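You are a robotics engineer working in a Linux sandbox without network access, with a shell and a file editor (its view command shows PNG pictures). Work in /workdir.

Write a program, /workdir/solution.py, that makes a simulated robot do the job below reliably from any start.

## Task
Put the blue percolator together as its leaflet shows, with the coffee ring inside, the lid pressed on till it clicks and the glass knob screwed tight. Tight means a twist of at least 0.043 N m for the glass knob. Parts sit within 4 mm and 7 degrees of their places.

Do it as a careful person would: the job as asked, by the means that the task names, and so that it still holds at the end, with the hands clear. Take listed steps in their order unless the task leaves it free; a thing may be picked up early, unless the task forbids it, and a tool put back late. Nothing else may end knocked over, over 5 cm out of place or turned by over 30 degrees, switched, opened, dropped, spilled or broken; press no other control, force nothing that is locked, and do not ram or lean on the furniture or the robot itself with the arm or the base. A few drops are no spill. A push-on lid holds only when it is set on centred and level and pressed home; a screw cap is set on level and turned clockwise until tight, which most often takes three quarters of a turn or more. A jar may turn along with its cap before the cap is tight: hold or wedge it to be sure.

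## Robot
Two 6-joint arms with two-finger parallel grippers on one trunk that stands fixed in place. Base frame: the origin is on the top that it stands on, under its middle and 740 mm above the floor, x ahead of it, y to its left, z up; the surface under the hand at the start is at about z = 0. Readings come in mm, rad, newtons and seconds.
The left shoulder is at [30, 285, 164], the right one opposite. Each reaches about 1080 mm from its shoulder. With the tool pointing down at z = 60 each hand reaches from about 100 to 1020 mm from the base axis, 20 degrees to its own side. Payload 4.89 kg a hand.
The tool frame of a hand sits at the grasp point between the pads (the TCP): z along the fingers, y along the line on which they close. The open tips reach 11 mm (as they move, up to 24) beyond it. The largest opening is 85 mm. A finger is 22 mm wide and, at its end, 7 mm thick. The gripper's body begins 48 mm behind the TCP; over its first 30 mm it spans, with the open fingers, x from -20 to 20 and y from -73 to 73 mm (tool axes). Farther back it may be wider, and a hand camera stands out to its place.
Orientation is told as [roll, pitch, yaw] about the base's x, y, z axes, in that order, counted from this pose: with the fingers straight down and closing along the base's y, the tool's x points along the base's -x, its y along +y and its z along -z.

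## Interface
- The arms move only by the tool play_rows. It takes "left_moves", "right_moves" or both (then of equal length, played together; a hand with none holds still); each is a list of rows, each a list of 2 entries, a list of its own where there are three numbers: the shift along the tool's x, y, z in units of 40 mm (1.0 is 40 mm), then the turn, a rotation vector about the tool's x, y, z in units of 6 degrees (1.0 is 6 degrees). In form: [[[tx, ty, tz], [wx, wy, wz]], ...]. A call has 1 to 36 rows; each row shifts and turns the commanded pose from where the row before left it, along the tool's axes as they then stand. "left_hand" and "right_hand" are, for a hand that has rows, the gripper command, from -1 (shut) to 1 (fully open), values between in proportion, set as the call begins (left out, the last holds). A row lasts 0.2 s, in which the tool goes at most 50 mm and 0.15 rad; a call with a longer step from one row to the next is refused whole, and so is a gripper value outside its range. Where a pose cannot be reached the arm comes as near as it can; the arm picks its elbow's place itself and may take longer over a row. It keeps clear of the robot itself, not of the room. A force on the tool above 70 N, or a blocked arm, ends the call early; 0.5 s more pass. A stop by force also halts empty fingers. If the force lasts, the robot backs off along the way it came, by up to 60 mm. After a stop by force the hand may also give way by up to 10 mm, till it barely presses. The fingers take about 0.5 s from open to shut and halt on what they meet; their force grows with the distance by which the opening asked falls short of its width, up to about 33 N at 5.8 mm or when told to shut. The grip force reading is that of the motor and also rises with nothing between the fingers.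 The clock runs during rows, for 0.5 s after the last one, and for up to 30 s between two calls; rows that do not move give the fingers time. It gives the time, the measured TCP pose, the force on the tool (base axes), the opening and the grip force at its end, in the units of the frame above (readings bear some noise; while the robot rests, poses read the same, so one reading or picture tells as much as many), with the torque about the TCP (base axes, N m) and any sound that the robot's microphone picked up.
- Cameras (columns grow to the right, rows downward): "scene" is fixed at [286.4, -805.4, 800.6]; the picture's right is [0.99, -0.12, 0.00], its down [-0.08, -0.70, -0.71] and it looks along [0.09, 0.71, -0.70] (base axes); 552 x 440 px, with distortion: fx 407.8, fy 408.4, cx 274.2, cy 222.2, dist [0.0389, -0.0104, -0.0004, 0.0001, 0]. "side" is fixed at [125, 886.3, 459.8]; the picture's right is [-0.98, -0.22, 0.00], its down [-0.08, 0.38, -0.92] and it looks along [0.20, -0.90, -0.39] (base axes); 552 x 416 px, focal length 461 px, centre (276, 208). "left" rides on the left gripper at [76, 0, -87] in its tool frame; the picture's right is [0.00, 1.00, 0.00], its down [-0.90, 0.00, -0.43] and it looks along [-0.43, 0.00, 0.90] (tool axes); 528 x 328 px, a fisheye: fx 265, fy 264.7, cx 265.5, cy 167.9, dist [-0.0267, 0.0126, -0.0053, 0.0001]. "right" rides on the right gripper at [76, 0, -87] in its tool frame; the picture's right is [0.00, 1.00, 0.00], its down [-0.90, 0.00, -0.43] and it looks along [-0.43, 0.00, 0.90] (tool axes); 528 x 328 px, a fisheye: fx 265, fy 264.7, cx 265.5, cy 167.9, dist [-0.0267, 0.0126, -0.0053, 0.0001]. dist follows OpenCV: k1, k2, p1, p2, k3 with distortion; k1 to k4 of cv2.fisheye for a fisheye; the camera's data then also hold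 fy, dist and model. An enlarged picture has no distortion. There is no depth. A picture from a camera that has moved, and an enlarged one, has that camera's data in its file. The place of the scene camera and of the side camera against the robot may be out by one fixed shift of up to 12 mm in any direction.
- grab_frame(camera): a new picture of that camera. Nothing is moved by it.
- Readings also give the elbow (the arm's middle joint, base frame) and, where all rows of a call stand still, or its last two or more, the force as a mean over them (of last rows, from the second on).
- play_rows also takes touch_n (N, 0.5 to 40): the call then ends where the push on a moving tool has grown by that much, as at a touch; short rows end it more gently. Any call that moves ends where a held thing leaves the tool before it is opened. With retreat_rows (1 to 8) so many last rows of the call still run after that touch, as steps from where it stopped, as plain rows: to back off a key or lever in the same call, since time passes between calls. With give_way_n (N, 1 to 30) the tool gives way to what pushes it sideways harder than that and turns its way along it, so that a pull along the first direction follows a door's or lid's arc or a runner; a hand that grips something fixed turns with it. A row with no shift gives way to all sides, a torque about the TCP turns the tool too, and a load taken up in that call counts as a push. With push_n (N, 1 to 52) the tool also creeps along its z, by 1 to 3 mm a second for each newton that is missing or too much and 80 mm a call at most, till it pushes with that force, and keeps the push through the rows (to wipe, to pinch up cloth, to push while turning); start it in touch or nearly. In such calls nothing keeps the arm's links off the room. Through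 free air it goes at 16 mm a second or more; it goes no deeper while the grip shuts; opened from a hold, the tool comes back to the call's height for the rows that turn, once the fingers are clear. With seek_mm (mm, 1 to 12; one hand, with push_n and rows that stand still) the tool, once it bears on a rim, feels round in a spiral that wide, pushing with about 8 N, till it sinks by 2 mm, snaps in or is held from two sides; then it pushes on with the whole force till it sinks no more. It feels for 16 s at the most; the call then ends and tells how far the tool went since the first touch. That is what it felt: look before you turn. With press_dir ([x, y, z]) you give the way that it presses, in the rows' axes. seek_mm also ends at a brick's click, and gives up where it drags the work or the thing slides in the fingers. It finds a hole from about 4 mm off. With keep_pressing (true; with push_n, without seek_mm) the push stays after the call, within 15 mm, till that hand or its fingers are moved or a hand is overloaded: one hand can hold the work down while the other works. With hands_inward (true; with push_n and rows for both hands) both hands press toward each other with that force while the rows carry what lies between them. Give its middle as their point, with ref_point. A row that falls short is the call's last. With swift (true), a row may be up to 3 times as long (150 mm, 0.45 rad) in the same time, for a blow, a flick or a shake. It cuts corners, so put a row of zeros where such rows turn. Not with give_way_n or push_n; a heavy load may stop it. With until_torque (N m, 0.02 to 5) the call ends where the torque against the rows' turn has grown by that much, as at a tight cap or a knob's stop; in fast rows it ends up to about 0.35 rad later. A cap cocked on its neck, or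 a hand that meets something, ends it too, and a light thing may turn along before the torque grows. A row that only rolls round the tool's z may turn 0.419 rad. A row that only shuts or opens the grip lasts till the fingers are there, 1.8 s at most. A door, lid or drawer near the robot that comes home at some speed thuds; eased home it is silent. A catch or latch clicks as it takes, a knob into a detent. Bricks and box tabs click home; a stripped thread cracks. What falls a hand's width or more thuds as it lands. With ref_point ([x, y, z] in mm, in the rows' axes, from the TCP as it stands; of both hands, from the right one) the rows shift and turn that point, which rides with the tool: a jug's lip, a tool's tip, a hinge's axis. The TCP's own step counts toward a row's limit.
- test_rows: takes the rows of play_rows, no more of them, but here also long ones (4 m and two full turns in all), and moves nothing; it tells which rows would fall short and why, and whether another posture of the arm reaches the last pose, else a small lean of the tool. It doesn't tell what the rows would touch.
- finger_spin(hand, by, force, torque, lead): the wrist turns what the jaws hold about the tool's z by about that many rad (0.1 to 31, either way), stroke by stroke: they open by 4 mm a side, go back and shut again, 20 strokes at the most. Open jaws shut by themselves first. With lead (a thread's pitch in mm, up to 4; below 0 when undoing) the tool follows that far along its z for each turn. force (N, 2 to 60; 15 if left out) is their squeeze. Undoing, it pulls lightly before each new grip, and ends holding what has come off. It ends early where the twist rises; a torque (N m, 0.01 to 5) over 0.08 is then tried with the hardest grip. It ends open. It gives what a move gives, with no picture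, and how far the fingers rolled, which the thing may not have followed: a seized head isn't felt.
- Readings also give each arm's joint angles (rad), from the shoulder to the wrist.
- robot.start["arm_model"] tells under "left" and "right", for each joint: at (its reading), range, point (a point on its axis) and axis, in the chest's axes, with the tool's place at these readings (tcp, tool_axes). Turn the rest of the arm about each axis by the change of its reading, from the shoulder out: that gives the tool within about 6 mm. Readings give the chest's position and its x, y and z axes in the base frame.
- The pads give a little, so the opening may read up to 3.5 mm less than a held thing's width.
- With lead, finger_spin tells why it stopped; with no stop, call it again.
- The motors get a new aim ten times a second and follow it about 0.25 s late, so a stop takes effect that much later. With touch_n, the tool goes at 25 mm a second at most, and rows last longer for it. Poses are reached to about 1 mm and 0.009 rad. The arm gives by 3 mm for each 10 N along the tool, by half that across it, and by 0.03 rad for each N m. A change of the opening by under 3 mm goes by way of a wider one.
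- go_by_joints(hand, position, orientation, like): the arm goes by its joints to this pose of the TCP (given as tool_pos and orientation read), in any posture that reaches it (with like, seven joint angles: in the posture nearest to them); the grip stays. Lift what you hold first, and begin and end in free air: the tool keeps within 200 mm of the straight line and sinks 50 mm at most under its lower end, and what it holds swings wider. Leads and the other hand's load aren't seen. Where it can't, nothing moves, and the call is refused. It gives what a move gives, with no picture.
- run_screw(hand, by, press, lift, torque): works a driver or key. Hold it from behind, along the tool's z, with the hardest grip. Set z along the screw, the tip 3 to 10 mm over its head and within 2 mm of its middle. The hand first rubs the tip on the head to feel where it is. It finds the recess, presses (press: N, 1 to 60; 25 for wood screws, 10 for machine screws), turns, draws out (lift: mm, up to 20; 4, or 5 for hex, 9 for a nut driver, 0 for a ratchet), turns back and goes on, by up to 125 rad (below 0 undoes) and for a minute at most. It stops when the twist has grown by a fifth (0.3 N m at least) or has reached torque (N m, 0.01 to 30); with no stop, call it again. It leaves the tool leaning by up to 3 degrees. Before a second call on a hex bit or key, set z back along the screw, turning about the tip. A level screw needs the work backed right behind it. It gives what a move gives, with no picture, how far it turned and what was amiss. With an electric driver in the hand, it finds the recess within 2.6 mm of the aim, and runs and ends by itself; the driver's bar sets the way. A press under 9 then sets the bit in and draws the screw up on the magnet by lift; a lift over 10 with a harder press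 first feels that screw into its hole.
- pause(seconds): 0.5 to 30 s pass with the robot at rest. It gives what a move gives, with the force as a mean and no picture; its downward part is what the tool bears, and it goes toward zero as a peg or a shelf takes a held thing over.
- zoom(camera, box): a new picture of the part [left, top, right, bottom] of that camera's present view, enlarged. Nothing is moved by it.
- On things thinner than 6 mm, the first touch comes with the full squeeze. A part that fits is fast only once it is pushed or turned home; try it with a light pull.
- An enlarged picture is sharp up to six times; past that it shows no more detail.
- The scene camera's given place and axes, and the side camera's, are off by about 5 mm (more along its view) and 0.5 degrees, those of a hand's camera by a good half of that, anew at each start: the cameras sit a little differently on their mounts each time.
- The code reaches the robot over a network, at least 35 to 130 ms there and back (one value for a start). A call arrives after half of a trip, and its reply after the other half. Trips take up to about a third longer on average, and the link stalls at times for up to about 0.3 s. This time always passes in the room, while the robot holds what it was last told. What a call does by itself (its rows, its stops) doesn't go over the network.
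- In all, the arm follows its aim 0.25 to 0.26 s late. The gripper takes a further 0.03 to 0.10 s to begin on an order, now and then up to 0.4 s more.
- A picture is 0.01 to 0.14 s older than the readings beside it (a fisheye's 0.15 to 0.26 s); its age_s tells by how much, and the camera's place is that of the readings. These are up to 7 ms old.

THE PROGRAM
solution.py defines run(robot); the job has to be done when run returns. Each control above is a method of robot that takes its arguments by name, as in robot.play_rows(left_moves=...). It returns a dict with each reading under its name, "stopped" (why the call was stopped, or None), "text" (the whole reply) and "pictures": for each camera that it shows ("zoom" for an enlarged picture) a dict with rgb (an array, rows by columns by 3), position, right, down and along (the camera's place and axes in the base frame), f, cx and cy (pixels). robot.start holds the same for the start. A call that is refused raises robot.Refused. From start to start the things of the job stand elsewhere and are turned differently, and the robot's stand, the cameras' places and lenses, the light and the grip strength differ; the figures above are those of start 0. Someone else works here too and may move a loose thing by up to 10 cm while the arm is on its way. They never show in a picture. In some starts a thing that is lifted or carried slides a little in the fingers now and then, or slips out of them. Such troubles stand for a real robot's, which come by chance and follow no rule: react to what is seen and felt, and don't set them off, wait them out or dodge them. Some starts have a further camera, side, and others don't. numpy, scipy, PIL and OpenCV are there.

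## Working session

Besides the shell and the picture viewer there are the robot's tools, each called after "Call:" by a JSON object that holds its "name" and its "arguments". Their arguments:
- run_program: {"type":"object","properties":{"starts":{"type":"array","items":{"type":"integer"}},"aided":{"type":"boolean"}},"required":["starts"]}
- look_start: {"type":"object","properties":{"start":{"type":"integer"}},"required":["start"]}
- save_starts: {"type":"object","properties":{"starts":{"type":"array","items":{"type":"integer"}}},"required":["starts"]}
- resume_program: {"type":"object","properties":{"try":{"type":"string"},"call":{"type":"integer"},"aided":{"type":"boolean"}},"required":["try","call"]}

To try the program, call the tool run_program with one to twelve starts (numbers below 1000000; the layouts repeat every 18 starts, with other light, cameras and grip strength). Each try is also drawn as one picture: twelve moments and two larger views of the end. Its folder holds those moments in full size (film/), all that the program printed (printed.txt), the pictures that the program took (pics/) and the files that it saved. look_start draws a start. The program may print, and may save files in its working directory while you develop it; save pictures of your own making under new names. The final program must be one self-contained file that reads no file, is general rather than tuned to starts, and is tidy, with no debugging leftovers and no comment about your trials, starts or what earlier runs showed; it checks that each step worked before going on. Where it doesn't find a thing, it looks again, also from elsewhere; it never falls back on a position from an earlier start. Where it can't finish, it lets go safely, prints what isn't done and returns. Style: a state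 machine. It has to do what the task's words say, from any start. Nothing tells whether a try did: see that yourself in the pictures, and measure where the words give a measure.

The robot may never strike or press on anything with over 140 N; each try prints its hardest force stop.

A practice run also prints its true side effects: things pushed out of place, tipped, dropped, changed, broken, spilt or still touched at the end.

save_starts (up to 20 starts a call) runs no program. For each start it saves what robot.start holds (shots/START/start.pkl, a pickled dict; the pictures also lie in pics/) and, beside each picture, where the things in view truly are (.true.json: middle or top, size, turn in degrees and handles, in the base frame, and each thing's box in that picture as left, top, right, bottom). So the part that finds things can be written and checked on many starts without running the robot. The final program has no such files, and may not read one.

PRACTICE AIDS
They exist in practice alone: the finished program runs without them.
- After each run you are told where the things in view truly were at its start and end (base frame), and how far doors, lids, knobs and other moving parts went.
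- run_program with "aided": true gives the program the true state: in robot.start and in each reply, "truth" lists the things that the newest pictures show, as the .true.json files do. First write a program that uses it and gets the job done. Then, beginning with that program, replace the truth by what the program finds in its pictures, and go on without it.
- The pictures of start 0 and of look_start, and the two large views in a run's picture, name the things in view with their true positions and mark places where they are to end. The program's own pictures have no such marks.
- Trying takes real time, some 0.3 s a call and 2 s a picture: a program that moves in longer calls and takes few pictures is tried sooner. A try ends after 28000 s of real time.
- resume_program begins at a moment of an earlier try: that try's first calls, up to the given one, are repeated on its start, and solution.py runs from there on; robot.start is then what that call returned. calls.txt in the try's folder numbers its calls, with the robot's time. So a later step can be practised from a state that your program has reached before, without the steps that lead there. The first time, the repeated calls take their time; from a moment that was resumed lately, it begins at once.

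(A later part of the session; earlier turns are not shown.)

```bash
cd /workdir; ls; wc -l src/*.py; cat src/60_job.py
```

```text
dev
pics
runs
shots
solution.py
src
start0
tmp
   16 src/00_head.py
  102 src/10_geom.py
  119 src/15_parts.py
  106 src/20_view.py
  104 src/25_sight.py
  188 src/30_arm.py
  128 src/40_cell.py
  520 src/60_job.py
 1283 total
# ------------------------------------------------------------------ the job

SURVEY_STOPS = [[(430, 280), (380, 30), (150, 150)],
                [(330, 460), (480, 130), (260, 60), (230, 280)],
                [(470, 400), (300, 180), (120, 90)]]
CALIBRATION_STOPS = [(-2.4, (0, 0, 85)), (-1.2, (35, 50, 190)), (0.0, (0, -45, 95)),
                     (0.7, (-50, 0, 190)), (1.6, (10, 45, 90)), (2.5, (30, -50, 180))]
FAIR_FIT, CLEAR_FIT, SURE_FIT = 0.33, 0.44, 0.54  # how well a part's edges must agree with a picture's
MOST_SETBACKS = 10                                # for one part
CLEAR_HEIGHT = 260.0                              # of the TCP, over the finished percolator
ROD_TOP = STEM.seat + STEM.body.height
THREAD_DEPTH, THREAD_ANGLE = 6.0, 4 * np.pi
TWIST = 0.13                                      # N m: three times what counts as tight, to stand out from the noise


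def shifts(*vectors):
    """Freedom for a fit: shifts along these vectors."""
    return [[*vector, 0, 0, 0] for vector in vectors]


def sideways(reach):
    return shifts((reach, 0, 0), (0, reach, 0))


class Setback(Exception):
    """A step didn't work. Once the hand is clear the job goes on, in the state named by then if there is one."""

    def __init__(self, why, then=None):
        super().__init__(why)
        self.then = then


class Job:
    """The state machine. Each state is a method that returns the name of the next."""

    def __init__(self, robot):
        self.link = Link(robot)
        self.cell = Cell([Arm(self.link, "left"), Arm(self.link, "right")])
        self.places = self.cell.places
        self.stack = [POT]            # what is assembled
        self.spots = {}               # further places where a part may be
        self.arm = self.cell.arms[0]  # the arm at work
        self.pickup = None            # its pose for taking the next part
        self.home = None              # where that part may stand on the table
        self.held = None              # its pose in the tool frame, while it is held
        self.fast = False             # whether it is pressed or screwed home
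        self.turned = 0.0             # how far the knob is turned on
        self.surveys = 0
        self.setbacks = []

    def run(self):
        state = "survey"
        while state != "end":
            try:
                state = getattr(self, state)()
            except (Setback, self.link.robot.Refused) as why:
                print(f"{self.part.name}, {state}: {why}")
                self.setbacks.append(why)
                state = {"give_up": "finish", "finish": "end"}.get(state, "recover" if len(self.setbacks) <= MOST_SETBACKS else "give_up")

    @property
    def part(self):
        """The part whose turn it is."""
        return LEAFLET_ORDER[min(len(self.stack), len(LEAFLET_ORDER) - 1)]

    @property
    def load(self):
        return None if self.held is None else (self.part.body, self.held)

    @property
    def percolator(self):
        """The pot and the parts in it or on it, the one at work included."""
        return [part for part, place in self.places.items() if part is POT or place[2, 3] > 2]

    @property
    def landmark(self):
        """The part that shows best where the percolator stands."""
        return LID if LID in self.percolator else POT

    @property
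    def seat(self):
        """The pose in which the part belongs."""
        sunk = THREAD_DEPTH * np.clip(self.turned / THREAD_ANGLE, 0, 1)
        return frame([*self.places[self.part.guide][:2, 3], self.part.seat - sunk])

    @property
    def gripping(self):
        return abs(self.arm.opening - self.part.width) < 3.5

    @property
    def foot_height(self):
        return (self.arm.pose @ self.held)[2, 3]

    # Moving.

    def check(self, stopped=None):
        if self.held is not None and not self.gripping:
            raise Setback("it slipped out of the fingers")
        if stopped:
            raise Setback(stopped)

    def travel(self, goal, opening=None, arm=None, then=()):
        """Go to a pose over the top of everything, if there is a way there and on through the poses in then."""
        arm = arm or self.arm
        path = self.cell.route(arm, goal, max(arm.opening, opening or 0), self.load if arm is self.arm else None)
        if path is None or not arm.reaches(path, then):
            return False
        self.check(arm.follow(path, opening, rest=2))
        return True

    def park(self, arm):
        goal = self.cell.parking(arm)
        if np.linalg.norm(goal[:3, 3] - arm.aim[:3, 3]) > 20:
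            self.travel(goal, arm=arm)

    def lower(self, distance, force=4.0, step=5.0):
        """Go straight down till the hand feels this force. Returns whether it did."""
        stopped = self.arm.move(shifted(self.arm.aim, -UP * distance), step, touch_n=force)
        self.check()
        return stopped is not None

    def rise(self, distance):
        if distance > 0:
            self.check(self.arm.move(shifted(self.arm.aim, UP * distance), 15.0, rest=2))

    def close_on(self, pose):
        """Lower the open fingers round the part, down to this pose, and shut them on it."""
        self.lower(self.arm.aim[2, 3] - pose[2, 3])
        if np.linalg.norm(self.arm.pose[:3, 3] - pose[:3, 3]) > 3.5:
            raise Setback("the fingers didn't get round it")
        self.arm.grip(0)
        if not self.gripping:
            raise Setback("the fingers didn't close on it")

    def let_go(self, wider=14.0):
        """Open the fingers and lift the hand clear."""
        self.held = None
        self.arm.grip(self.arm.opening + (6.0 if self.arm.opening > 55 else wider))
        self.rise(CLEAR_HEIGHT - self.arm.aim[2, 3])

    def set_down(self):
        """Lower the held part till it rests, and let go."""
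        self.lower(self.foot_height + 15)
        self.places[self.part] = frame([*(self.arm.pose @ self.held)[:2, 3], 0.0])
        self.let_go()

    def holding(self, place, obstacles):
        """The tool's poses that hold the part upright at this place, the roomiest and nearest first."""
        arm = self.arm
        poses = [frame(place[:3, 3], turn(UP * yaw)) @ np.linalg.inv(self.held) for yaw in np.radians(np.arange(0, 360, 15))]
        return sorted((pose for pose in poses if abs(arm.roll(pose)) < MOST_ROLL - 0.2),
                      key=lambda pose: abs(arm.roll(pose) - arm.roll(arm.aim)) - min(12, room(arm, pose, self.part.width + 14, obstacles)))

    def carry_home(self):
        """Bring the held part over its spot on the table. Returns whether there was a way."""
        return any(self.travel(shifted(pose, UP * 25), then=[pose]) for pose in self.holding(self.home, self.cell.obstacles(self.arm))[:8])

    # Looking.

    def peek(self, axes):
        """The pose with these axes in which the camera looks into the pot, past the fingers and what they hold."""
        camera = self.places[POT][:3, 3] + UP * POT.body.height - 300 * axes[:, 2]
        return frame(camera - axes @ self.arm.mount[:3, 3], axes)

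    def in_the_way(self, part):
        """What may hide the part, as (body, pose)."""
        places = {other: self.places[other] for other in self.percolator}
        if self.held is not None:
            places[self.part] = self.arm.pose @ self.held
        return [(other.body, place) for other, place in places.items() if other is not part]

    def close_up(self, part, place, margin):
        points = carried(place, part.body.skin[part.body.skin[:, 2] >= (130 if part is POT else 0)])
        return self.arm.close_up(np.concatenate([points + shift for shift in circle(margin, 4)]))

    def match(self, view, part, place, freedom, least=CLEAR_FIT):
        """The part's pose near this place in the view, or None if the view doesn't show it there."""
        if view is None:
            return None
        pose, quality = view.fit(part.body, place, freedom, self.in_the_way(part))
        return pose if quality >= least else None

    def look(self, part, place, reach=10.0, least=CLEAR_FIT):
        """Look for the part close to this place. Returns the view, and its pose or None."""
        view = self.close_up(part, place, reach + 3)
        return view, self.match(view, part, place, sideways(reach), least)

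    def look_around(self, part, reach=10.0):
        """Look for the part where it was, then round about. Returns the view, and its pose or None."""
        last = self.places[part]
        view, place = self.look(part, last, reach)
        if place is None:
            wide = self.arm.picture()
            wide.pose = shifted(wide.pose, -UP * last[2, 3])
            spots = [spot for _, spot in likely_spots([wide], part, last[:2, 3], (170, 170))]
            for spot in [spot for spot in spots if part in self.percolator or self.cell.is_free(part, spot)][:3]:
                view, place = self.look(part, frame([*spot[:2, 3], last[2, 3]], last[:3, :3]))
                if place is not None:
                    break
        return view, place

    def locate_percolator(self):
        """Update the places of all that is assembled. Returns the view."""
        view, place = self.look_around(self.landmark, 8.0)
        if place is None:
            raise Setback("the pot isn't where it was")
        shift = place[:3, 3] - self.places[self.landmark][:3, 3]
        for part in self.percolator:
            self.places[part] = shifted(self.places[part], shift)
        return view

    def measure_hold(self):
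        """Update the part's pose in the fingers, where it may have slid or tipped."""
        part, place = self.part, self.arm.pose @ self.held
        freedom = shifts((0, 0, 9))
        if part is not SPRING:  # too small to show how far off it is
            freedom += shifts((3, 0, 0), (0, 1.5, 0))
        if part is STEM:        # long enough for a slight tilt to matter
            freedom += [[-0.03 * part.tips, 0, 0, 0, 0.03, 0]]
        place = self.match(self.close_up(part, place, 9), part, place, freedom, FAIR_FIT)
        if place is None:
            raise Setback("it sits askew in the fingers", then="put_back")
        self.held = np.linalg.inv(self.arm.pose) @ place

    # Turning the knob.

    def wrist_range(self):
        """The angles of the wrist, in clockwise order, at which the hand has room over the knob."""
        obstacles = self.cell.obstacles(self.arm, [KNOB])

        def free(rolls):
            return list(takewhile(lambda roll: room(self.arm, self.over_seat(roll), 60, obstacles) > 12, rolls))

        steps = np.arange(0.1, MOST_ROLL - 0.1, 0.1)
        return free(steps)[::-1] + [0.0] + free(-steps)

    def over_seat(self, roll):
        """The upright hand's pose for holding the part in its seat, at this angle of the wrist."""
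        return self.part.grasp(self.seat, self.arm.heading(frame(self.seat[:3, 3], FINGERS_DOWN)) + roll, 0.0)

    def take_in_seat(self, roll):
        """Shut the upright hand on the part where it sits."""
        part, arm = self.part, self.arm
        above = UP * (part.body.height - part.tips + 10)
        if not self.travel(shifted(self.over_seat(roll), above), part.width + part.slack, then=[self.over_seat(roll)]):
            raise Setback("no way to it")
        self.locate_percolator()
        self.check(arm.settle(shifted(self.over_seat(roll), above)))
        self.close_on(self.over_seat(roll))

    def stroke(self, rolls):
        """Turn the knob through these angles, pressing so that the pot stays put. Returns whether its twist ended that."""
        arm, stopped = self.arm, None
        self.take_in_seat(rolls[0])
        start, rolls = arm.roll(arm.pose), rolls[:1] * 3 + rolls
        for first in range(0, len(rolls), 18):
            path = [frame(arm.aim[:3, 3], self.over_seat(roll)[:3, :3]) for roll in rolls[first:first + 18]]
            stopped = arm.follow(path, push_n=11, until_torque=TWIST)
            if stopped:
                break
        self.turned += start - arm.roll(arm.pose)
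        self.places[KNOB] = self.seat
        self.let_go(KNOB.slack)
        if stopped and "torque" not in stopped:
            raise Setback(stopped)
        return stopped is not None

    # States.

    def survey(self):
        """Look over the whole table with both hands and note where each loose part is likeliest."""
        if self.surveys == len(SURVEY_STOPS):
            self.setbacks.append(Setback("it isn't to be found where a hand can take it"))
            return "give_up"
        stops, views = SURVEY_STOPS[self.surveys], []
        self.surveys += 1
        for arm in self.cell.arms:
            other = self.cell.other(arm)
            if POT in self.places:
                self.park(other)
            else:
                self.travel(frame([430, other.sign * 286, 400], FINGERS_DOWN), arm=other)
            camera_down = hand_axes(0, np.arctan2(-arm.mount[0, 2], arm.mount[2, 2]))
            for x, y in stops:
                if self.travel(frame([x, arm.sign * y, 460] - camera_down @ arm.mount[:3, 3], camera_down), 85, arm):
                    views.append(arm.picture())
        sought = [part for part in LEAFLET_ORDER if part not in self.stack or len(self.stack) == 1]
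        self.spots = {part: likely_spots(views, part) if views else [] for part in sought}
        for part in sought:
            self.places.pop(part, None)
        for _, part, spot in sorted(((score, part, spot) for part in sought for score, spot in self.spots[part]), key=lambda s: -s[0]):
            if part not in self.places and self.cell.is_free(part, spot):
                self.places[part] = with_handle(views, spot) if part is POT else spot
        return "choose"

    def choose(self):
        """Choose the arm and its pose for taking the part, and bring the hand over it."""
        part = self.part
        if POT not in self.places or part not in self.places:
            return "survey"
        for arm, pose in self.cell.grasps(part, self.arm):
            self.arm, self.pickup = arm, pose
            self.park(self.cell.other(arm))
            if not arm.calibrated:
                return "calibrate"
            hover = shifted(pose, UP * max(90.0, 225 - pose[2, 3]))
            if self.travel(hover, 85, then=[between(hover, pose, 0.5), pose]):
                return "find"
        return "look_elsewhere"

    def calibrate(self):
        """Find how the hand's camera sits on its mount, by views of the percolator's rim from all round."""
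        arm, landmark, views, middles = self.arm, self.landmark, [], []
        radius, height = landmark.marks[0]
        for roll, spot in CALIBRATION_STOPS:
            middle = self.places[landmark][:3, 3] + UP * height
            axes = hand_axes(arm.heading(frame(middle, FINGERS_DOWN)) + roll)
            if any(self.travel(frame(middle - axes @ np.multiply(spot, [side, side, 1]), axes), 85) for side in (1, -1)):
                views.append(self.locate_percolator())
                middles.append(self.places[landmark][:3, 3] + UP * height)
        if len(views) < 4:
            raise Setback("too few views of the rim", then="survey")
        correction, misfit = camera_correction(views, middles, radius)
        if misfit > 0.4:
            raise Setback("the views of the rim don't agree")
        arm.correction, arm.calibrated = correction, True
        return "choose"

    def find(self):
        """From above, see that the part is there, or where it has gone."""
        part = self.part
        _, place = self.look_around(part)
        if place is None:
            return "look_elsewhere"
        shift, self.places[part] = place[:3, 3] - self.places[part][:3, 3], place
        self.pickup = shifted(self.pickup, shift)
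        return "approach" if np.linalg.norm(shift) < 8 else "choose"

    def look_elsewhere(self):
        """Try the part's next likeliest place, or survey anew."""
        part = self.part
        tried = self.places.pop(part)
        self.spots[part] = [(score, spot) for score, spot in self.spots.get(part, [])[:4] if score > 0.2
                            and np.linalg.norm(spot[:3, 3] - tried[:3, 3]) > 30 and self.cell.is_free(part, spot)]
        if not self.spots[part]:
            return "survey"
        self.places[part] = self.spots[part].pop(0)[1]
        return "choose"

    def approach(self):
        """Bring the fingertips just over the part and line them up by a close look."""
        part, arm = self.part, self.arm
        above = UP * (part.body.height - part.tips + 15)
        self.check(arm.move(shifted(self.pickup, above), 20.0, opening=85, rest=2))
        _, place = self.look(part, self.places[part], 5.0)
        if place is None:
            raise Setback("it isn't where it was", then="choose")
        self.pickup, self.places[part] = shifted(self.pickup, place[:3, 3] - self.places[part][:3, 3]), place
        self.check(arm.settle(shifted(self.pickup, above), opening=part.width + part.slack))
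        return "grasp"

    def grasp(self):
        """Take the part and lift it."""
        part, arm = self.part, self.arm
        self.close_on(self.pickup)
        place = frame(self.places.pop(part)[:3, 3], turn(UP * yaw_of(arm.pose)))
        self.held = np.linalg.inv(arm.pose) @ place
        self.held[1, 3] = 0.0
        self.surveys, self.turned, self.link.clicked = 0, 0.0, False
        self.home = place if place[2, 3] < 2 else self.home
        self.rise(25)
        return "carry" if self.home is place else "put_back"

    def carry(self):
        """Carry the part to where the camera sees the percolator past it, and measure both."""
        part, arm = self.part, self.arm
        obstacles = self.cell.obstacles(arm, [STEM, SPRING, RING, SPREADER, LID])
        poses = [pose for pose in self.holding(shifted(self.seat, UP * part.drop), obstacles)
                 if room(arm, self.peek(pose[:3, :3]), part.width, obstacles, self.load) > 10]
        if not any(self.travel(self.peek(pose[:3, :3]), then=[shifted(pose, UP * 120), pose]) for pose in poses[:8]):
            raise Setback("no way to the pot", then="put_back")
        self.measure_hold()
        view = self.locate_percolator()
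        if part.guide is not self.landmark:
            place = self.match(view, part.guide, self.places[part.guide], sideways(3), FAIR_FIT)
            if place is None:
                raise Setback(f"the {part.guide.name} doesn't show in the pot")
            self.places[part.guide] = place
        return "align"

    def align(self):
        """Hold the part upright and centred just over its way in."""
        arm = self.arm
        entry = max(self.places[part][2, 3] + part.body.height for part in self.stack)

        def over_entry(height):
            return frame([*self.seat[:2, 3], entry + height], turn(UP * yaw_of(arm.aim))) @ np.linalg.inv(self.held)

        high = over_entry(35)
        beside = frame([*high[:2, 3], max(arm.aim[2, 3] - 40, high[2, 3])], high[:3, :3])
        self.check(arm.follow(arm.line(arm.aim, beside) + arm.line(beside, high, 20.0), rest=2))
        self.measure_hold()
        if self.look(self.landmark, self.places[self.landmark], 2.0, FAIR_FIT)[1] is None:
            raise Setback("the pot isn't where it was", then="carry")
        self.check(arm.settle(over_entry(8)))
        return "insert"

    def insert(self):
        """Lower the part by touch, to its seat or to where it slides on alone, and let it go."""
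        part = self.part
        touched = self.lower(self.foot_height - part.seat - (part.drop or -10), 2.5 if part is LID else 4.0)
        short = self.foot_height - part.seat
        if part.drop:
            arrived = short < 50
        else:
            arrived = touched and -4 < short < (8.5 if part is LID else 4)
        if not arrived:
            raise Setback(f"it stopped {short:.0f} mm from its seat")
        self.rise(5 if touched and part.drop else 0)
        self.places[part] = self.seat
        self.let_go()
        return "verify"

    def verify(self):
        """See that the part sits where the leaflet shows it, if need be from further sides."""
        part, arm = self.part, self.arm
        arm.grip(85)
        _, place = self.look(part, self.seat, 4.0, SURE_FIT)
        heading = arm.heading(frame(self.seat[:3, 3], FINGERS_DOWN))
        for roll in (0.8, -0.8):
            if place is None and self.travel(shifted(self.peek(hand_axes(heading + roll)), -UP * 70)):
                _, place = self.look(part, self.seat, 8.0, SURE_FIT)
        if place is None:
            self.places.pop(part, None)
            self.fast = False
            raise Setback("it doesn't show in its seat", then="survey")
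        off_centre, self.places[part] = np.linalg.norm(place[:3, 3] - self.seat[:3, 3]), place
        if off_centre > 3.0 and not (part.drop or self.fast or self.turned):
            raise Setback("it sits off centre", then="choose")
        if part in (LID, KNOB) and not self.fast:
            return "press" if part is LID else "screw"
        self.stack.append(part)
        self.setbacks, self.surveys, self.fast = [], 0, False
        return "finish" if part is KNOB else "choose"

    def press(self):
        """Take the lid again, now that it lies level on the rim, and press it home till it clicks."""
        arm = self.arm
        self.take_in_seat(arm.roll(arm.aim))
        for force in (20.0, 32.0):
            if not self.link.clicked:
                self.lower(16, force, 1.0)
        if not self.link.clicked:
            self.held = np.linalg.inv(self.over_seat(arm.roll(arm.pose))) @ frame(self.places.pop(LID)[:3, 3], turn(UP * yaw_of(arm.pose)))
            raise Setback("it didn't click", then="put_back")
        self.fast = True
        self.rise(0.25 * arm.read("ft_force")[2])
        self.let_go()
        return "verify"

    def screw(self):
        """Turn the knob clockwise in strokes till it is tight, and try that with a fresh grip."""
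        rolls = self.wrist_range()
        while self.turned < 2.5 * THREAD_ANGLE:
            if self.stroke(rolls) and self.stroke(list(np.linspace(rolls[0], rolls[0] - 0.6, 19))):
                self.fast = self.turned > 0.7 * THREAD_ANGLE
                break
        return "verify" if self.fast else "unscrew"

    def unscrew(self):
        """Turn a knob that binds, or won't take, off its thread again."""
        rolls = self.wrist_range()[::-1]
        self.turned = min(self.turned, THREAD_ANGLE)
        while self.turned > -0.5:
            if self.stroke(rolls[:int(10 * self.turned) + 10]):
                self.setbacks.append(Setback("it turns neither on nor off"))
                return "give_up"
        self.turned = 0.0
        raise Setback("it didn't go tight on its thread", then="choose")

    def put_back(self):
        """Stand the part on the table, to take it anew."""
        if not self.carry_home():
            raise Setback("no way to put it back", then="carry")
        self.set_down()
        return "choose"

    def recover(self):
        """Lift the hand clear, with the part if it still holds it, and take up the job where it now stands."""
        arm, part, then = self.arm, self.part, getattr(self.setbacks[-1], "then", None)
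        for each in self.cell.arms:
            each.aim = each.pose
        if self.held is not None and self.gripping:
            self.rise(SAFE_HEIGHT + 5 - self.foot_height)
            return then or ("carry" if len(self.setbacks) % 2 else "put_back")
        if self.held is not None:
            over_pot = np.hypot(*((arm.pose @ self.held) - self.seat)[:2, 3]) < POT.body.radius
            self.places.update({part: self.seat} if over_pot else {})
            then = None
        self.let_go(8.0)
        return then or ("verify" if part in self.percolator else "choose")

    def give_up(self):
        """Say what isn't done, and stand what is held on the table."""
        print(f"Not done: {', '.join(part.name for part in LEAFLET_ORDER if part not in self.stack)}. "
              f"The {self.part.name}: {self.setbacks[-1]}.")
        if self.held is not None and self.gripping:
            self.carry_home()
            self.set_down()
        return "finish"

    def finish(self):
        """Leave the hands open and clear."""
        self.let_go()
        self.rise(CLEAR_HEIGHT + 70 - self.arm.aim[2, 3])
        return "end"


def run(robot):
    Job(robot).run()
```

```bash
cd /workdir; cat src/00_head.py src/10_geom.py src/15_parts.py src/20_view.py
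```

```text
"""Puts the blue percolator together as its leaflet shows.

The hand cameras find the parts by their round edges. A state machine then takes each part in
turn, measures it in the fingers and the pot below it, lowers it by touch and checks its seat.
Lengths are in mm, angles in rad, poses 4 x 4 matrices in the base frame.
"""
from dataclasses import dataclass
from functools import cached_property, lru_cache
from itertools import takewhile

import cv2
import numpy as np
from scipy.optimize import least_squares
from scipy.spatial import cKDTree
from scipy.spatial.transform import Rotation

# ---------------------------------------------------------------- geometry

UP = np.array([0.0, 0.0, 1.0])
FINGERS_DOWN = np.diag([-1.0, 1.0, -1.0])


def frame(position, axes=np.eye(3)):
    """A pose as a 4 x 4 matrix."""
    pose = np.eye(4)
    pose[:3, :3], pose[:3, 3] = axes, position
    return pose


def turn(vector):
    return Rotation.from_rotvec(vector).as_matrix()


def turn_vector(axes):
    return Rotation.from_matrix(axes).as_rotvec()


def shifted(pose, shift):
    return frame(pose[:3, 3] + shift, pose[:3, :3])


def carried(pose, points):
    return np.asarray(points, float) @ pose[:3, :3].T + pose[:3, 3]


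def unit(vectors):
    return vectors / (np.linalg.norm(vectors, axis=-1, keepdims=True) + 1e-9)


def wrap(angle):
    return (angle + np.pi) % (2 * np.pi) - np.pi


def hand_axes(yaw, lean=0.0):
    """Fingers down, turned by yaw, then leant about the line on which they close."""
    return turn(UP * yaw) @ FINGERS_DOWN @ turn([0.0, lean, 0.0])


def yaw_of(pose):
    return np.arctan2(-pose[0, 1], pose[1, 1])


def tilt_of(pose):
    return np.arccos(np.clip(pose[2, 2], -1, 1))


def between(a, b, share):
    swing = turn_vector(a[:3, :3].T @ b[:3, :3])
    return frame(a[:3, 3] + share * (b[:3, 3] - a[:3, 3]), a[:3, :3] @ turn(share * swing))


def gap_to_rod(points, a, b):
    """Distance of points from the segment a-b."""
    along = b - a
    share = np.clip((points - a) @ along / (along @ along + 1e-9), 0, 1)
    return np.linalg.norm(points - a - share[..., None] * along, axis=-1)


def fingertip(opening):
    """How far the fingertips reach beyond the TCP."""
    return np.sqrt(57.0 ** 2 - (opening / 2 - 6.2) ** 2) - 33.0


def hand_blocks(opening):
    """The gripper as convex blocks of eight corners each, in the tool frame."""
    def block(half_x, outline, x=0.0):
        return [(x + side * half_x, y, z) for side in (-1, 1) for y, z in outline]

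    def box(half_x, y0, y1, z0, z1, x=0.0):
        return block(half_x, [(y0, z0), (y1, z0), (y1, z1), (y0, z1)], x)

    pad, tip = opening / 2, fingertip(opening)
    knuckle = np.interp(opening, [0, 85], [64, 73]), np.interp(opening, [0, 85], [-62, -90])
    finger = np.array([
        box(11, pad, pad + 7, tip - 38, tip),
        box(11, pad + 6, pad + 14, tip - 42, tip - 6),
        block(13.5, [(pad, tip - 39), (pad + 14, tip - 38), (pad + 32, tip - 46), (pad + 28, tip - 58)]),
        block(8, [(pad + 20, tip - 50), (pad + 32, tip - 48), knuckle, (knuckle[0] - 12, knuckle[1] - 8)]),
        block(19, [(pad, tip - 46), (pad + 14, tip - 48), (20, -80), (5, -80)])])
    body = np.array([
        block(13, [(-20, -48), (20, -48), (43, -80), (-43, -80)]),
        box(13, -62, 62, -102, -78),
        box(32, -38, 38, -150, -102),
        box(12, -14, 14, -125, -82, x=-43),
        box(18, -8, 8, -128, -100, x=50),
        box(17, -14, 14, -115, -80, x=80)])
    return np.concatenate([finger, finger * [1, -1, 1], body])


def beads(rods):
    """Rods (end, end, radius) as a chain of balls (x, y, z, radius)."""
    return np.concatenate([np.linspace([*a, radius], [*b, radius], int(np.linalg.norm(np.subtract(b, a)) / (0.6 * radius)) + 2)
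                           for a, b, radius in rods])


def circle(radius, count=24):
    angle = np.linspace(0, 2 * np.pi, count, endpoint=False)
    return radius * np.stack([np.cos(angle), np.sin(angle), 0 * angle], -1)
# ------------------------------------------------------------------- parts

class Body:
    """A round thing. Its outline (radius, height) runs outward along the bottom and back along the top."""

    def __init__(self, outline):
        self.outline = np.array(outline, float)
        self.steps = np.roll(self.outline, -1, 0) - self.outline
        self.normals = unit(self.steps[:, ::-1] * [1, -1])
        self.radius, self.height = self.outline.max(0)

    def hides(self, points, eye):
        """Which of the points lie behind the body, all in its own frame."""
        rays = unit(eye - points)[:, None]
        starts = points[:, None] + 0.4 * rays
        (radius, z), (wider, higher) = self.outline.T, self.steps.T
        climb = np.where(abs(rays[..., 2]) < 1e-4, 1e-4, rays[..., 2])
        way, more = (z - starts[..., 2]) / climb, higher / climb
        spot, drift = starts[..., :2] + way[..., None] * rays[..., :2], more[..., None] * rays[..., :2]
        a = (drift ** 2).sum(-1) - wider ** 2 + 1e-9
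        b = (spot * drift).sum(-1) - radius * wider
        square = b ** 2 - a * ((spot ** 2).sum(-1) - radius ** 2)
        shares = (-b + np.multiply.outer([-1, 1], np.sqrt(np.maximum(square, 0)))) / a
        return ((square > 0) & (shares >= 0) & (shares <= 1) & (way + shares * more > 0)).any((0, 2))

    def edges(self, eye):
        """Points and directions of the creases and the silhouette, as seen from eye in the body's frame."""
        reach, side = np.hypot(*eye[:2]) + 1e-6, np.arctan2(eye[1], eye[0])
        points, ways = [], []

        def add(radius, angle, z, way):
            points.append(np.stack(np.broadcast_arrays(radius * np.cos(angle), radius * np.sin(angle), z), -1))
            ways.append(np.stack(np.broadcast_arrays(*way, angle)[:3], -1))

        for (radius, z), step, before, after in zip(self.outline, self.steps, np.roll(self.normals, 1, 0), self.normals):
            angle = np.linspace(0, 2 * np.pi, int(14 * np.sqrt(radius)), endpoint=False)
            facing = [across * (reach * np.cos(angle - side) - radius) + up * (eye[2] - z) > 0 for across, up in (before, after)]
            angle = angle[facing[0] | facing[1] if before @ after < 0.78 else facing[0] != facing[1]]
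            add(radius, angle, z, (-np.sin(angle), np.cos(angle), 0.0))
            length = np.linalg.norm(step)
            if length > 3 and after[0] > 0.05:
                grazing = (radius - after[1] * (eye[2] - z) / after[0]) / reach
                share = np.linspace(0, 1, int(2.5 * np.sqrt(length)) + 2)[1:-1]
                for angle in side + np.arccos(np.clip(grazing, -1, 1)) * np.array([-1, 1] if abs(grazing) < 1 else []):
                    add(radius + share * step[0], np.full(len(share), angle), z + share * step[1],
                        (step[0] * np.cos(angle), step[0] * np.sin(angle), step[1]))
        points, ways = np.concatenate(points), unit(np.concatenate(ways))
        shown = ~self.hides(points, eye)
        return points[shown], ways[shown]

    @cached_property
    def skin(self):
        """Points all over the body."""
        spacing = 5.0
        rings = [corner + share * step for corner, step in zip(self.outline, self.steps)
                 for share in np.arange(0, 1, spacing / (np.linalg.norm(step) + 1e-6))]
        return np.array([(radius * np.cos(angle), radius * np.sin(angle), z) for radius, z in rings
                         for angle in np.linspace(0, 2 * np.pi, int(2 * np.pi * radius / spacing) + 3, endpoint=False)])


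@dataclass(eq=False)
class Part:
    name: str
    body: Body
    marks: list           # circles (radius, height) that show from above, the outermost first
    tint: tuple           # its redness and yellowness against the table
    seat: float = 0.0     # height of its foot in the finished percolator
    guide: "Part" = None  # what it is centred on
    width: float = 0.0    # the opening that holds it
    tips: float = 0.0     # height of the fingertips over its foot as they hold it
    slack: float = 24.0   # how much wider the fingers open to take it
    lean: float = 30.0    # degrees that the hand may lean
    drop: float = 0.0     # how far it slides down alone, where the hand can't follow

    def grasp(self, place, yaw, lean):
        """The tool's pose for holding the part where it stands."""
        axes = hand_axes(yaw, lean)
        pinch = place[:3, 3] + UP * (self.tips + 8 * np.cos(lean) + 11 * abs(np.sin(lean)))
        return frame(pinch - (fingertip(self.width) - 8) * axes[:, 2], axes)


POT = Part(
    "pot",
    Body([(0, 0), (61, 0), (52.2, 141), (51.7, 142.4), (52.7, 144), (50.7, 143.4), (50.5, 142), (59, 4), (0, 4)]),
    marks=[(52.6, 145)], tint=(-1.0, -1.15))
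STEM = Part(
    "pump stem",
    Body([(0, 0), (40, 0), (40, 2.5), (22, 14), (4, 14), (4, 64.5), (9, 64.5), (9, 65), (4, 65), (4, 158), (2.5, 159), (0, 159)]),
    marks=[(40, 2), (9, 65)], tint=(-0.15, -0.28), seat=4, guide=POT, width=8, tips=124)
SPRING = Part(
    "spring",
    Body([(6, 0), (7.2, 0), (7.2, 15.5), (7, 15.5)]),
    marks=[(7.5, 8)], tint=(-0.07, -0.17), seat=69, guide=STEM, width=15, tips=2.5, drop=25)
BASKET = Part(
    "basket",
    Body([(5.5, 0), (44, 0), (44, 45), (42.3, 45), (42.3, 3.5), (7.5, 3.5), (7.5, 44.3), (5.5, 44.3)]),
    marks=[(43.5, 45), (7, 45)], tint=(-0.22, -0.36), seat=85, guide=STEM, width=14.5, tips=25, slack=20, lean=20)
RING = Part(
    "coffee ring",
    Body([(14, 0), (25, 0), (29.5, 4), (30.8, 14), (30.5, 18), (29, 23), (25, 26), (14, 26), (10, 23.5), (8.5, 21), (8.5, 8), (11, 2)]),
    marks=[(31, 14), (11, 22)], tint=(0.07, 0.03), seat=88, guide=BASKET, width=61, tips=6, drop=38)
SPREADER = Part(
    "spreader plate",
    Body([(5.7, 0), (45, 0), (45, 2.7), (11, 2.7), (11, 18), (5.7, 18)]),
    marks=[(45, 2), (11, 18)], tint=(-0.28, -0.43), seat=130, guide=BASKET, width=21, tips=5, lean=40)
LID = Part(
    "lid",
    Body([(49.5, 0), (49.5, 10), (53.5, 10), (53.5, 11), (40, 17), (17.5, 25), (17.5, 35.5), (11.5, 35.5), (11.5, 22), (48, 8), (48, 0)]),
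    marks=[(53.5, 10.5), (17.5, 36), (11.5, 36)], tint=(-0.74, -0.9), seat=137, guide=POT, width=34.5, tips=26)
KNOB = Part(
    "glass knob",
    Body([(0, 0), (12, 0), (12, 8), (16.5, 8), (16.5, 11), (14.8, 13.5), (17, 18.5), (17, 26.5), (14.8, 31.5), (10, 34), (0, 35)]),
    marks=[(16.7, 22)], tint=(-0.32, -0.18), seat=172, guide=LID, width=33.5, tips=13, lean=40)

LEAFLET_ORDER = [POT, STEM, SPRING, BASKET, RING, SPREADER, LID, KNOB]

# The pot's handle lies along its x axis, its spout opposite. Rods are (end, end, radius).
HANDLE_AND_SPOUT = [((58, 0, 121), (101, 0, 121), 8), ((101, 0, 121), (101, 0, 37), 8), ((101, 0, 37), (62, 0, 37), 8),
                    ((-76, 0, 142), (-52, 14, 142), 4), ((-76, 0, 142), (-52, -14, 142), 4), ((-76, 0, 142), (-55, 0, 100), 5)]
# ---------------------------------------------------------------- pictures

def camera_pose(picture):
    axes = np.array([picture["right"], picture["down"], picture["along"]], float).T
    return frame(picture["position"], Rotation.from_matrix(axes).as_matrix())


def smooth(image, blur):
    return cv2.GaussianBlur(image, (0, 0), blur)


def edge_field(tones, blur):
    """For each pixel, how clear an edge it lies on (0 to 1) times the doubled direction across it."""
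    tones = smooth(tones, blur)
    x, y = cv2.Scharr(tones, cv2.CV_32F, 1, 0) * blur / 32, cv2.Scharr(tones, cv2.CV_32F, 0, 1) * blur / 32
    power = (x * x + y * y).sum(-1)
    scale = 0.5 * power + smooth(power, 2 * blur) + 1e-3
    return np.dstack([(x * x - y * y).sum(-1) / scale, 2 * (x * y).sum(-1) / scale]).astype(np.float32)


def sample(image, pixels):
    pixels = np.asarray(pixels, np.float32)
    flat = pixels.reshape(-1, pixels.shape[-2], 2)
    return cv2.remap(image, flat, None, cv2.INTER_LINEAR).reshape(*pixels.shape[:-1], *image.shape[2:])


class View:
    """A picture of a hand's camera, with the camera's place and what the hand itself covers."""

    def __init__(self, picture, correction=np.eye(4), tool=None, opening=85.0):
        self.lens, self.tool, self.opening = picture, tool, opening
        self.given = camera_pose(picture)
        self.pose = self.given @ correction
        self.size = np.array(picture["rgb"].shape[1::-1])
        self.fields = {}

    def project(self, points):
        x, y, z = np.moveaxis((np.asarray(points, float) - self.pose[:3, 3]) @ self.pose[:3, :3], -1, 0)
        lens = self.lens
        if lens.get("model") == "fisheye":
            side = np.hypot(x, y) + 1e-9
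            angle = np.minimum(np.arctan2(side, z), 1.4)
            scale = angle * np.polyval([*lens["dist"][::-1], 1.0], angle ** 2) / side
        else:
            scale = 1 / np.maximum(z, 1.0)
        return np.stack([lens["cx"] + lens["f"] * x * scale, lens["cy"] + lens.get("fy", lens["f"]) * y * scale], -1)

    @cached_property
    def tones(self):
        """Brightness, redness and yellowness, on a scale where shade changes the first alone."""
        red, green, blue = np.log(self.lens["rgb"].astype(np.float32) + 12).transpose(2, 0, 1)
        return np.dstack([(red + green + blue) / 3, 2 * (red - green), 1.5 * (green - blue)])

    @cached_property
    def clear(self):
        """1 where the picture shows something else than the hand."""
        mask = np.ones(self.size[::-1], np.float32)
        mask[:2] = mask[-2:] = mask[:, :2] = mask[:, -2:] = 0
        for block in carried(self.tool, hand_blocks(self.opening)[:11]):
            cv2.fillConvexPoly(mask, cv2.convexHull(np.clip(self.project(block), -9999, 9999).astype(np.int32)), 0)
        margin = 2 * int(self.lens["f"] / 130) + 1
        return cv2.erode(mask, np.ones((margin, margin), np.uint8))

    def field(self, blur):
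        blur = 1.5 ** np.clip(np.round(np.log(blur) / np.log(1.5)), 0, 6)
        if blur not in self.fields:
            self.fields[blur] = edge_field(self.tones, blur) * self.clear[..., None]
        return self.fields[blur]

    def eye(self, pose):
        return carried(np.linalg.inv(pose), self.pose[:3, 3])

    def edges(self, body, pose, others=()):
        """The body's edge points that this picture would show, with their doubled directions in it."""
        points, ways = body.edges(self.eye(pose))
        placed = carried(pose, points)
        pixels = self.project(placed)
        shown = sample(self.clear, pixels) > 0.5
        for other, where in others:
            shown &= ~other.hides(carried(np.linalg.inv(where), placed), self.eye(where))
        x, y = unit(self.project(carried(pose, points + 0.1 * ways)) - pixels).T
        return points[shown], np.stack([y * y - x * x, -2 * x * y], -1)[shown]

    def fit(self, body, pose, freedom, others=()):
        """Move the body within freedom (rows of a shift and a turn, in its own frame) till its edges lie on the picture's.

        Returns its pose and how well the edges agree, from 0 to about 1."""
        freedom = np.array(freedom, float)
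        side = 4 if len(freedom) < 3 else 3 if len(freedom) < 4 else 2
        lattice = np.stack(np.meshgrid(*[np.linspace(-1, 1, 2 * side + 1)] * len(freedom)), -1).reshape(-1, len(freedom))
        pixels_per_mm = self.lens["f"] / np.linalg.norm(self.eye(pose) - UP * body.height / 2)
        span, quality = 1.0, 0.0
        while span > 0:
            points, across = self.edges(body, pose, others)
            if len(points) < 20:
                return pose, 0.0
            stride = span / side * np.linalg.norm(freedom[0, :3]) * pixels_per_mm
            moves = span * lattice @ freedom
            axes = pose[:3, :3] @ turn(moves[:, 3:])
            places = carried(pose, moves[:, :3])
            pixels = self.project(points @ axes.transpose(0, 2, 1) + places[:, None])
            scores = (sample(self.field(max(0.6 * stride, 0.22 * pixels_per_mm)), pixels) * across).sum((1, 2)) / len(points)
            best = np.argmax(scores)
            pose, quality = frame(places[best], axes[best]), scores[best]
            span *= 0.5 * (stride > 0.4)
        return pose, quality
```

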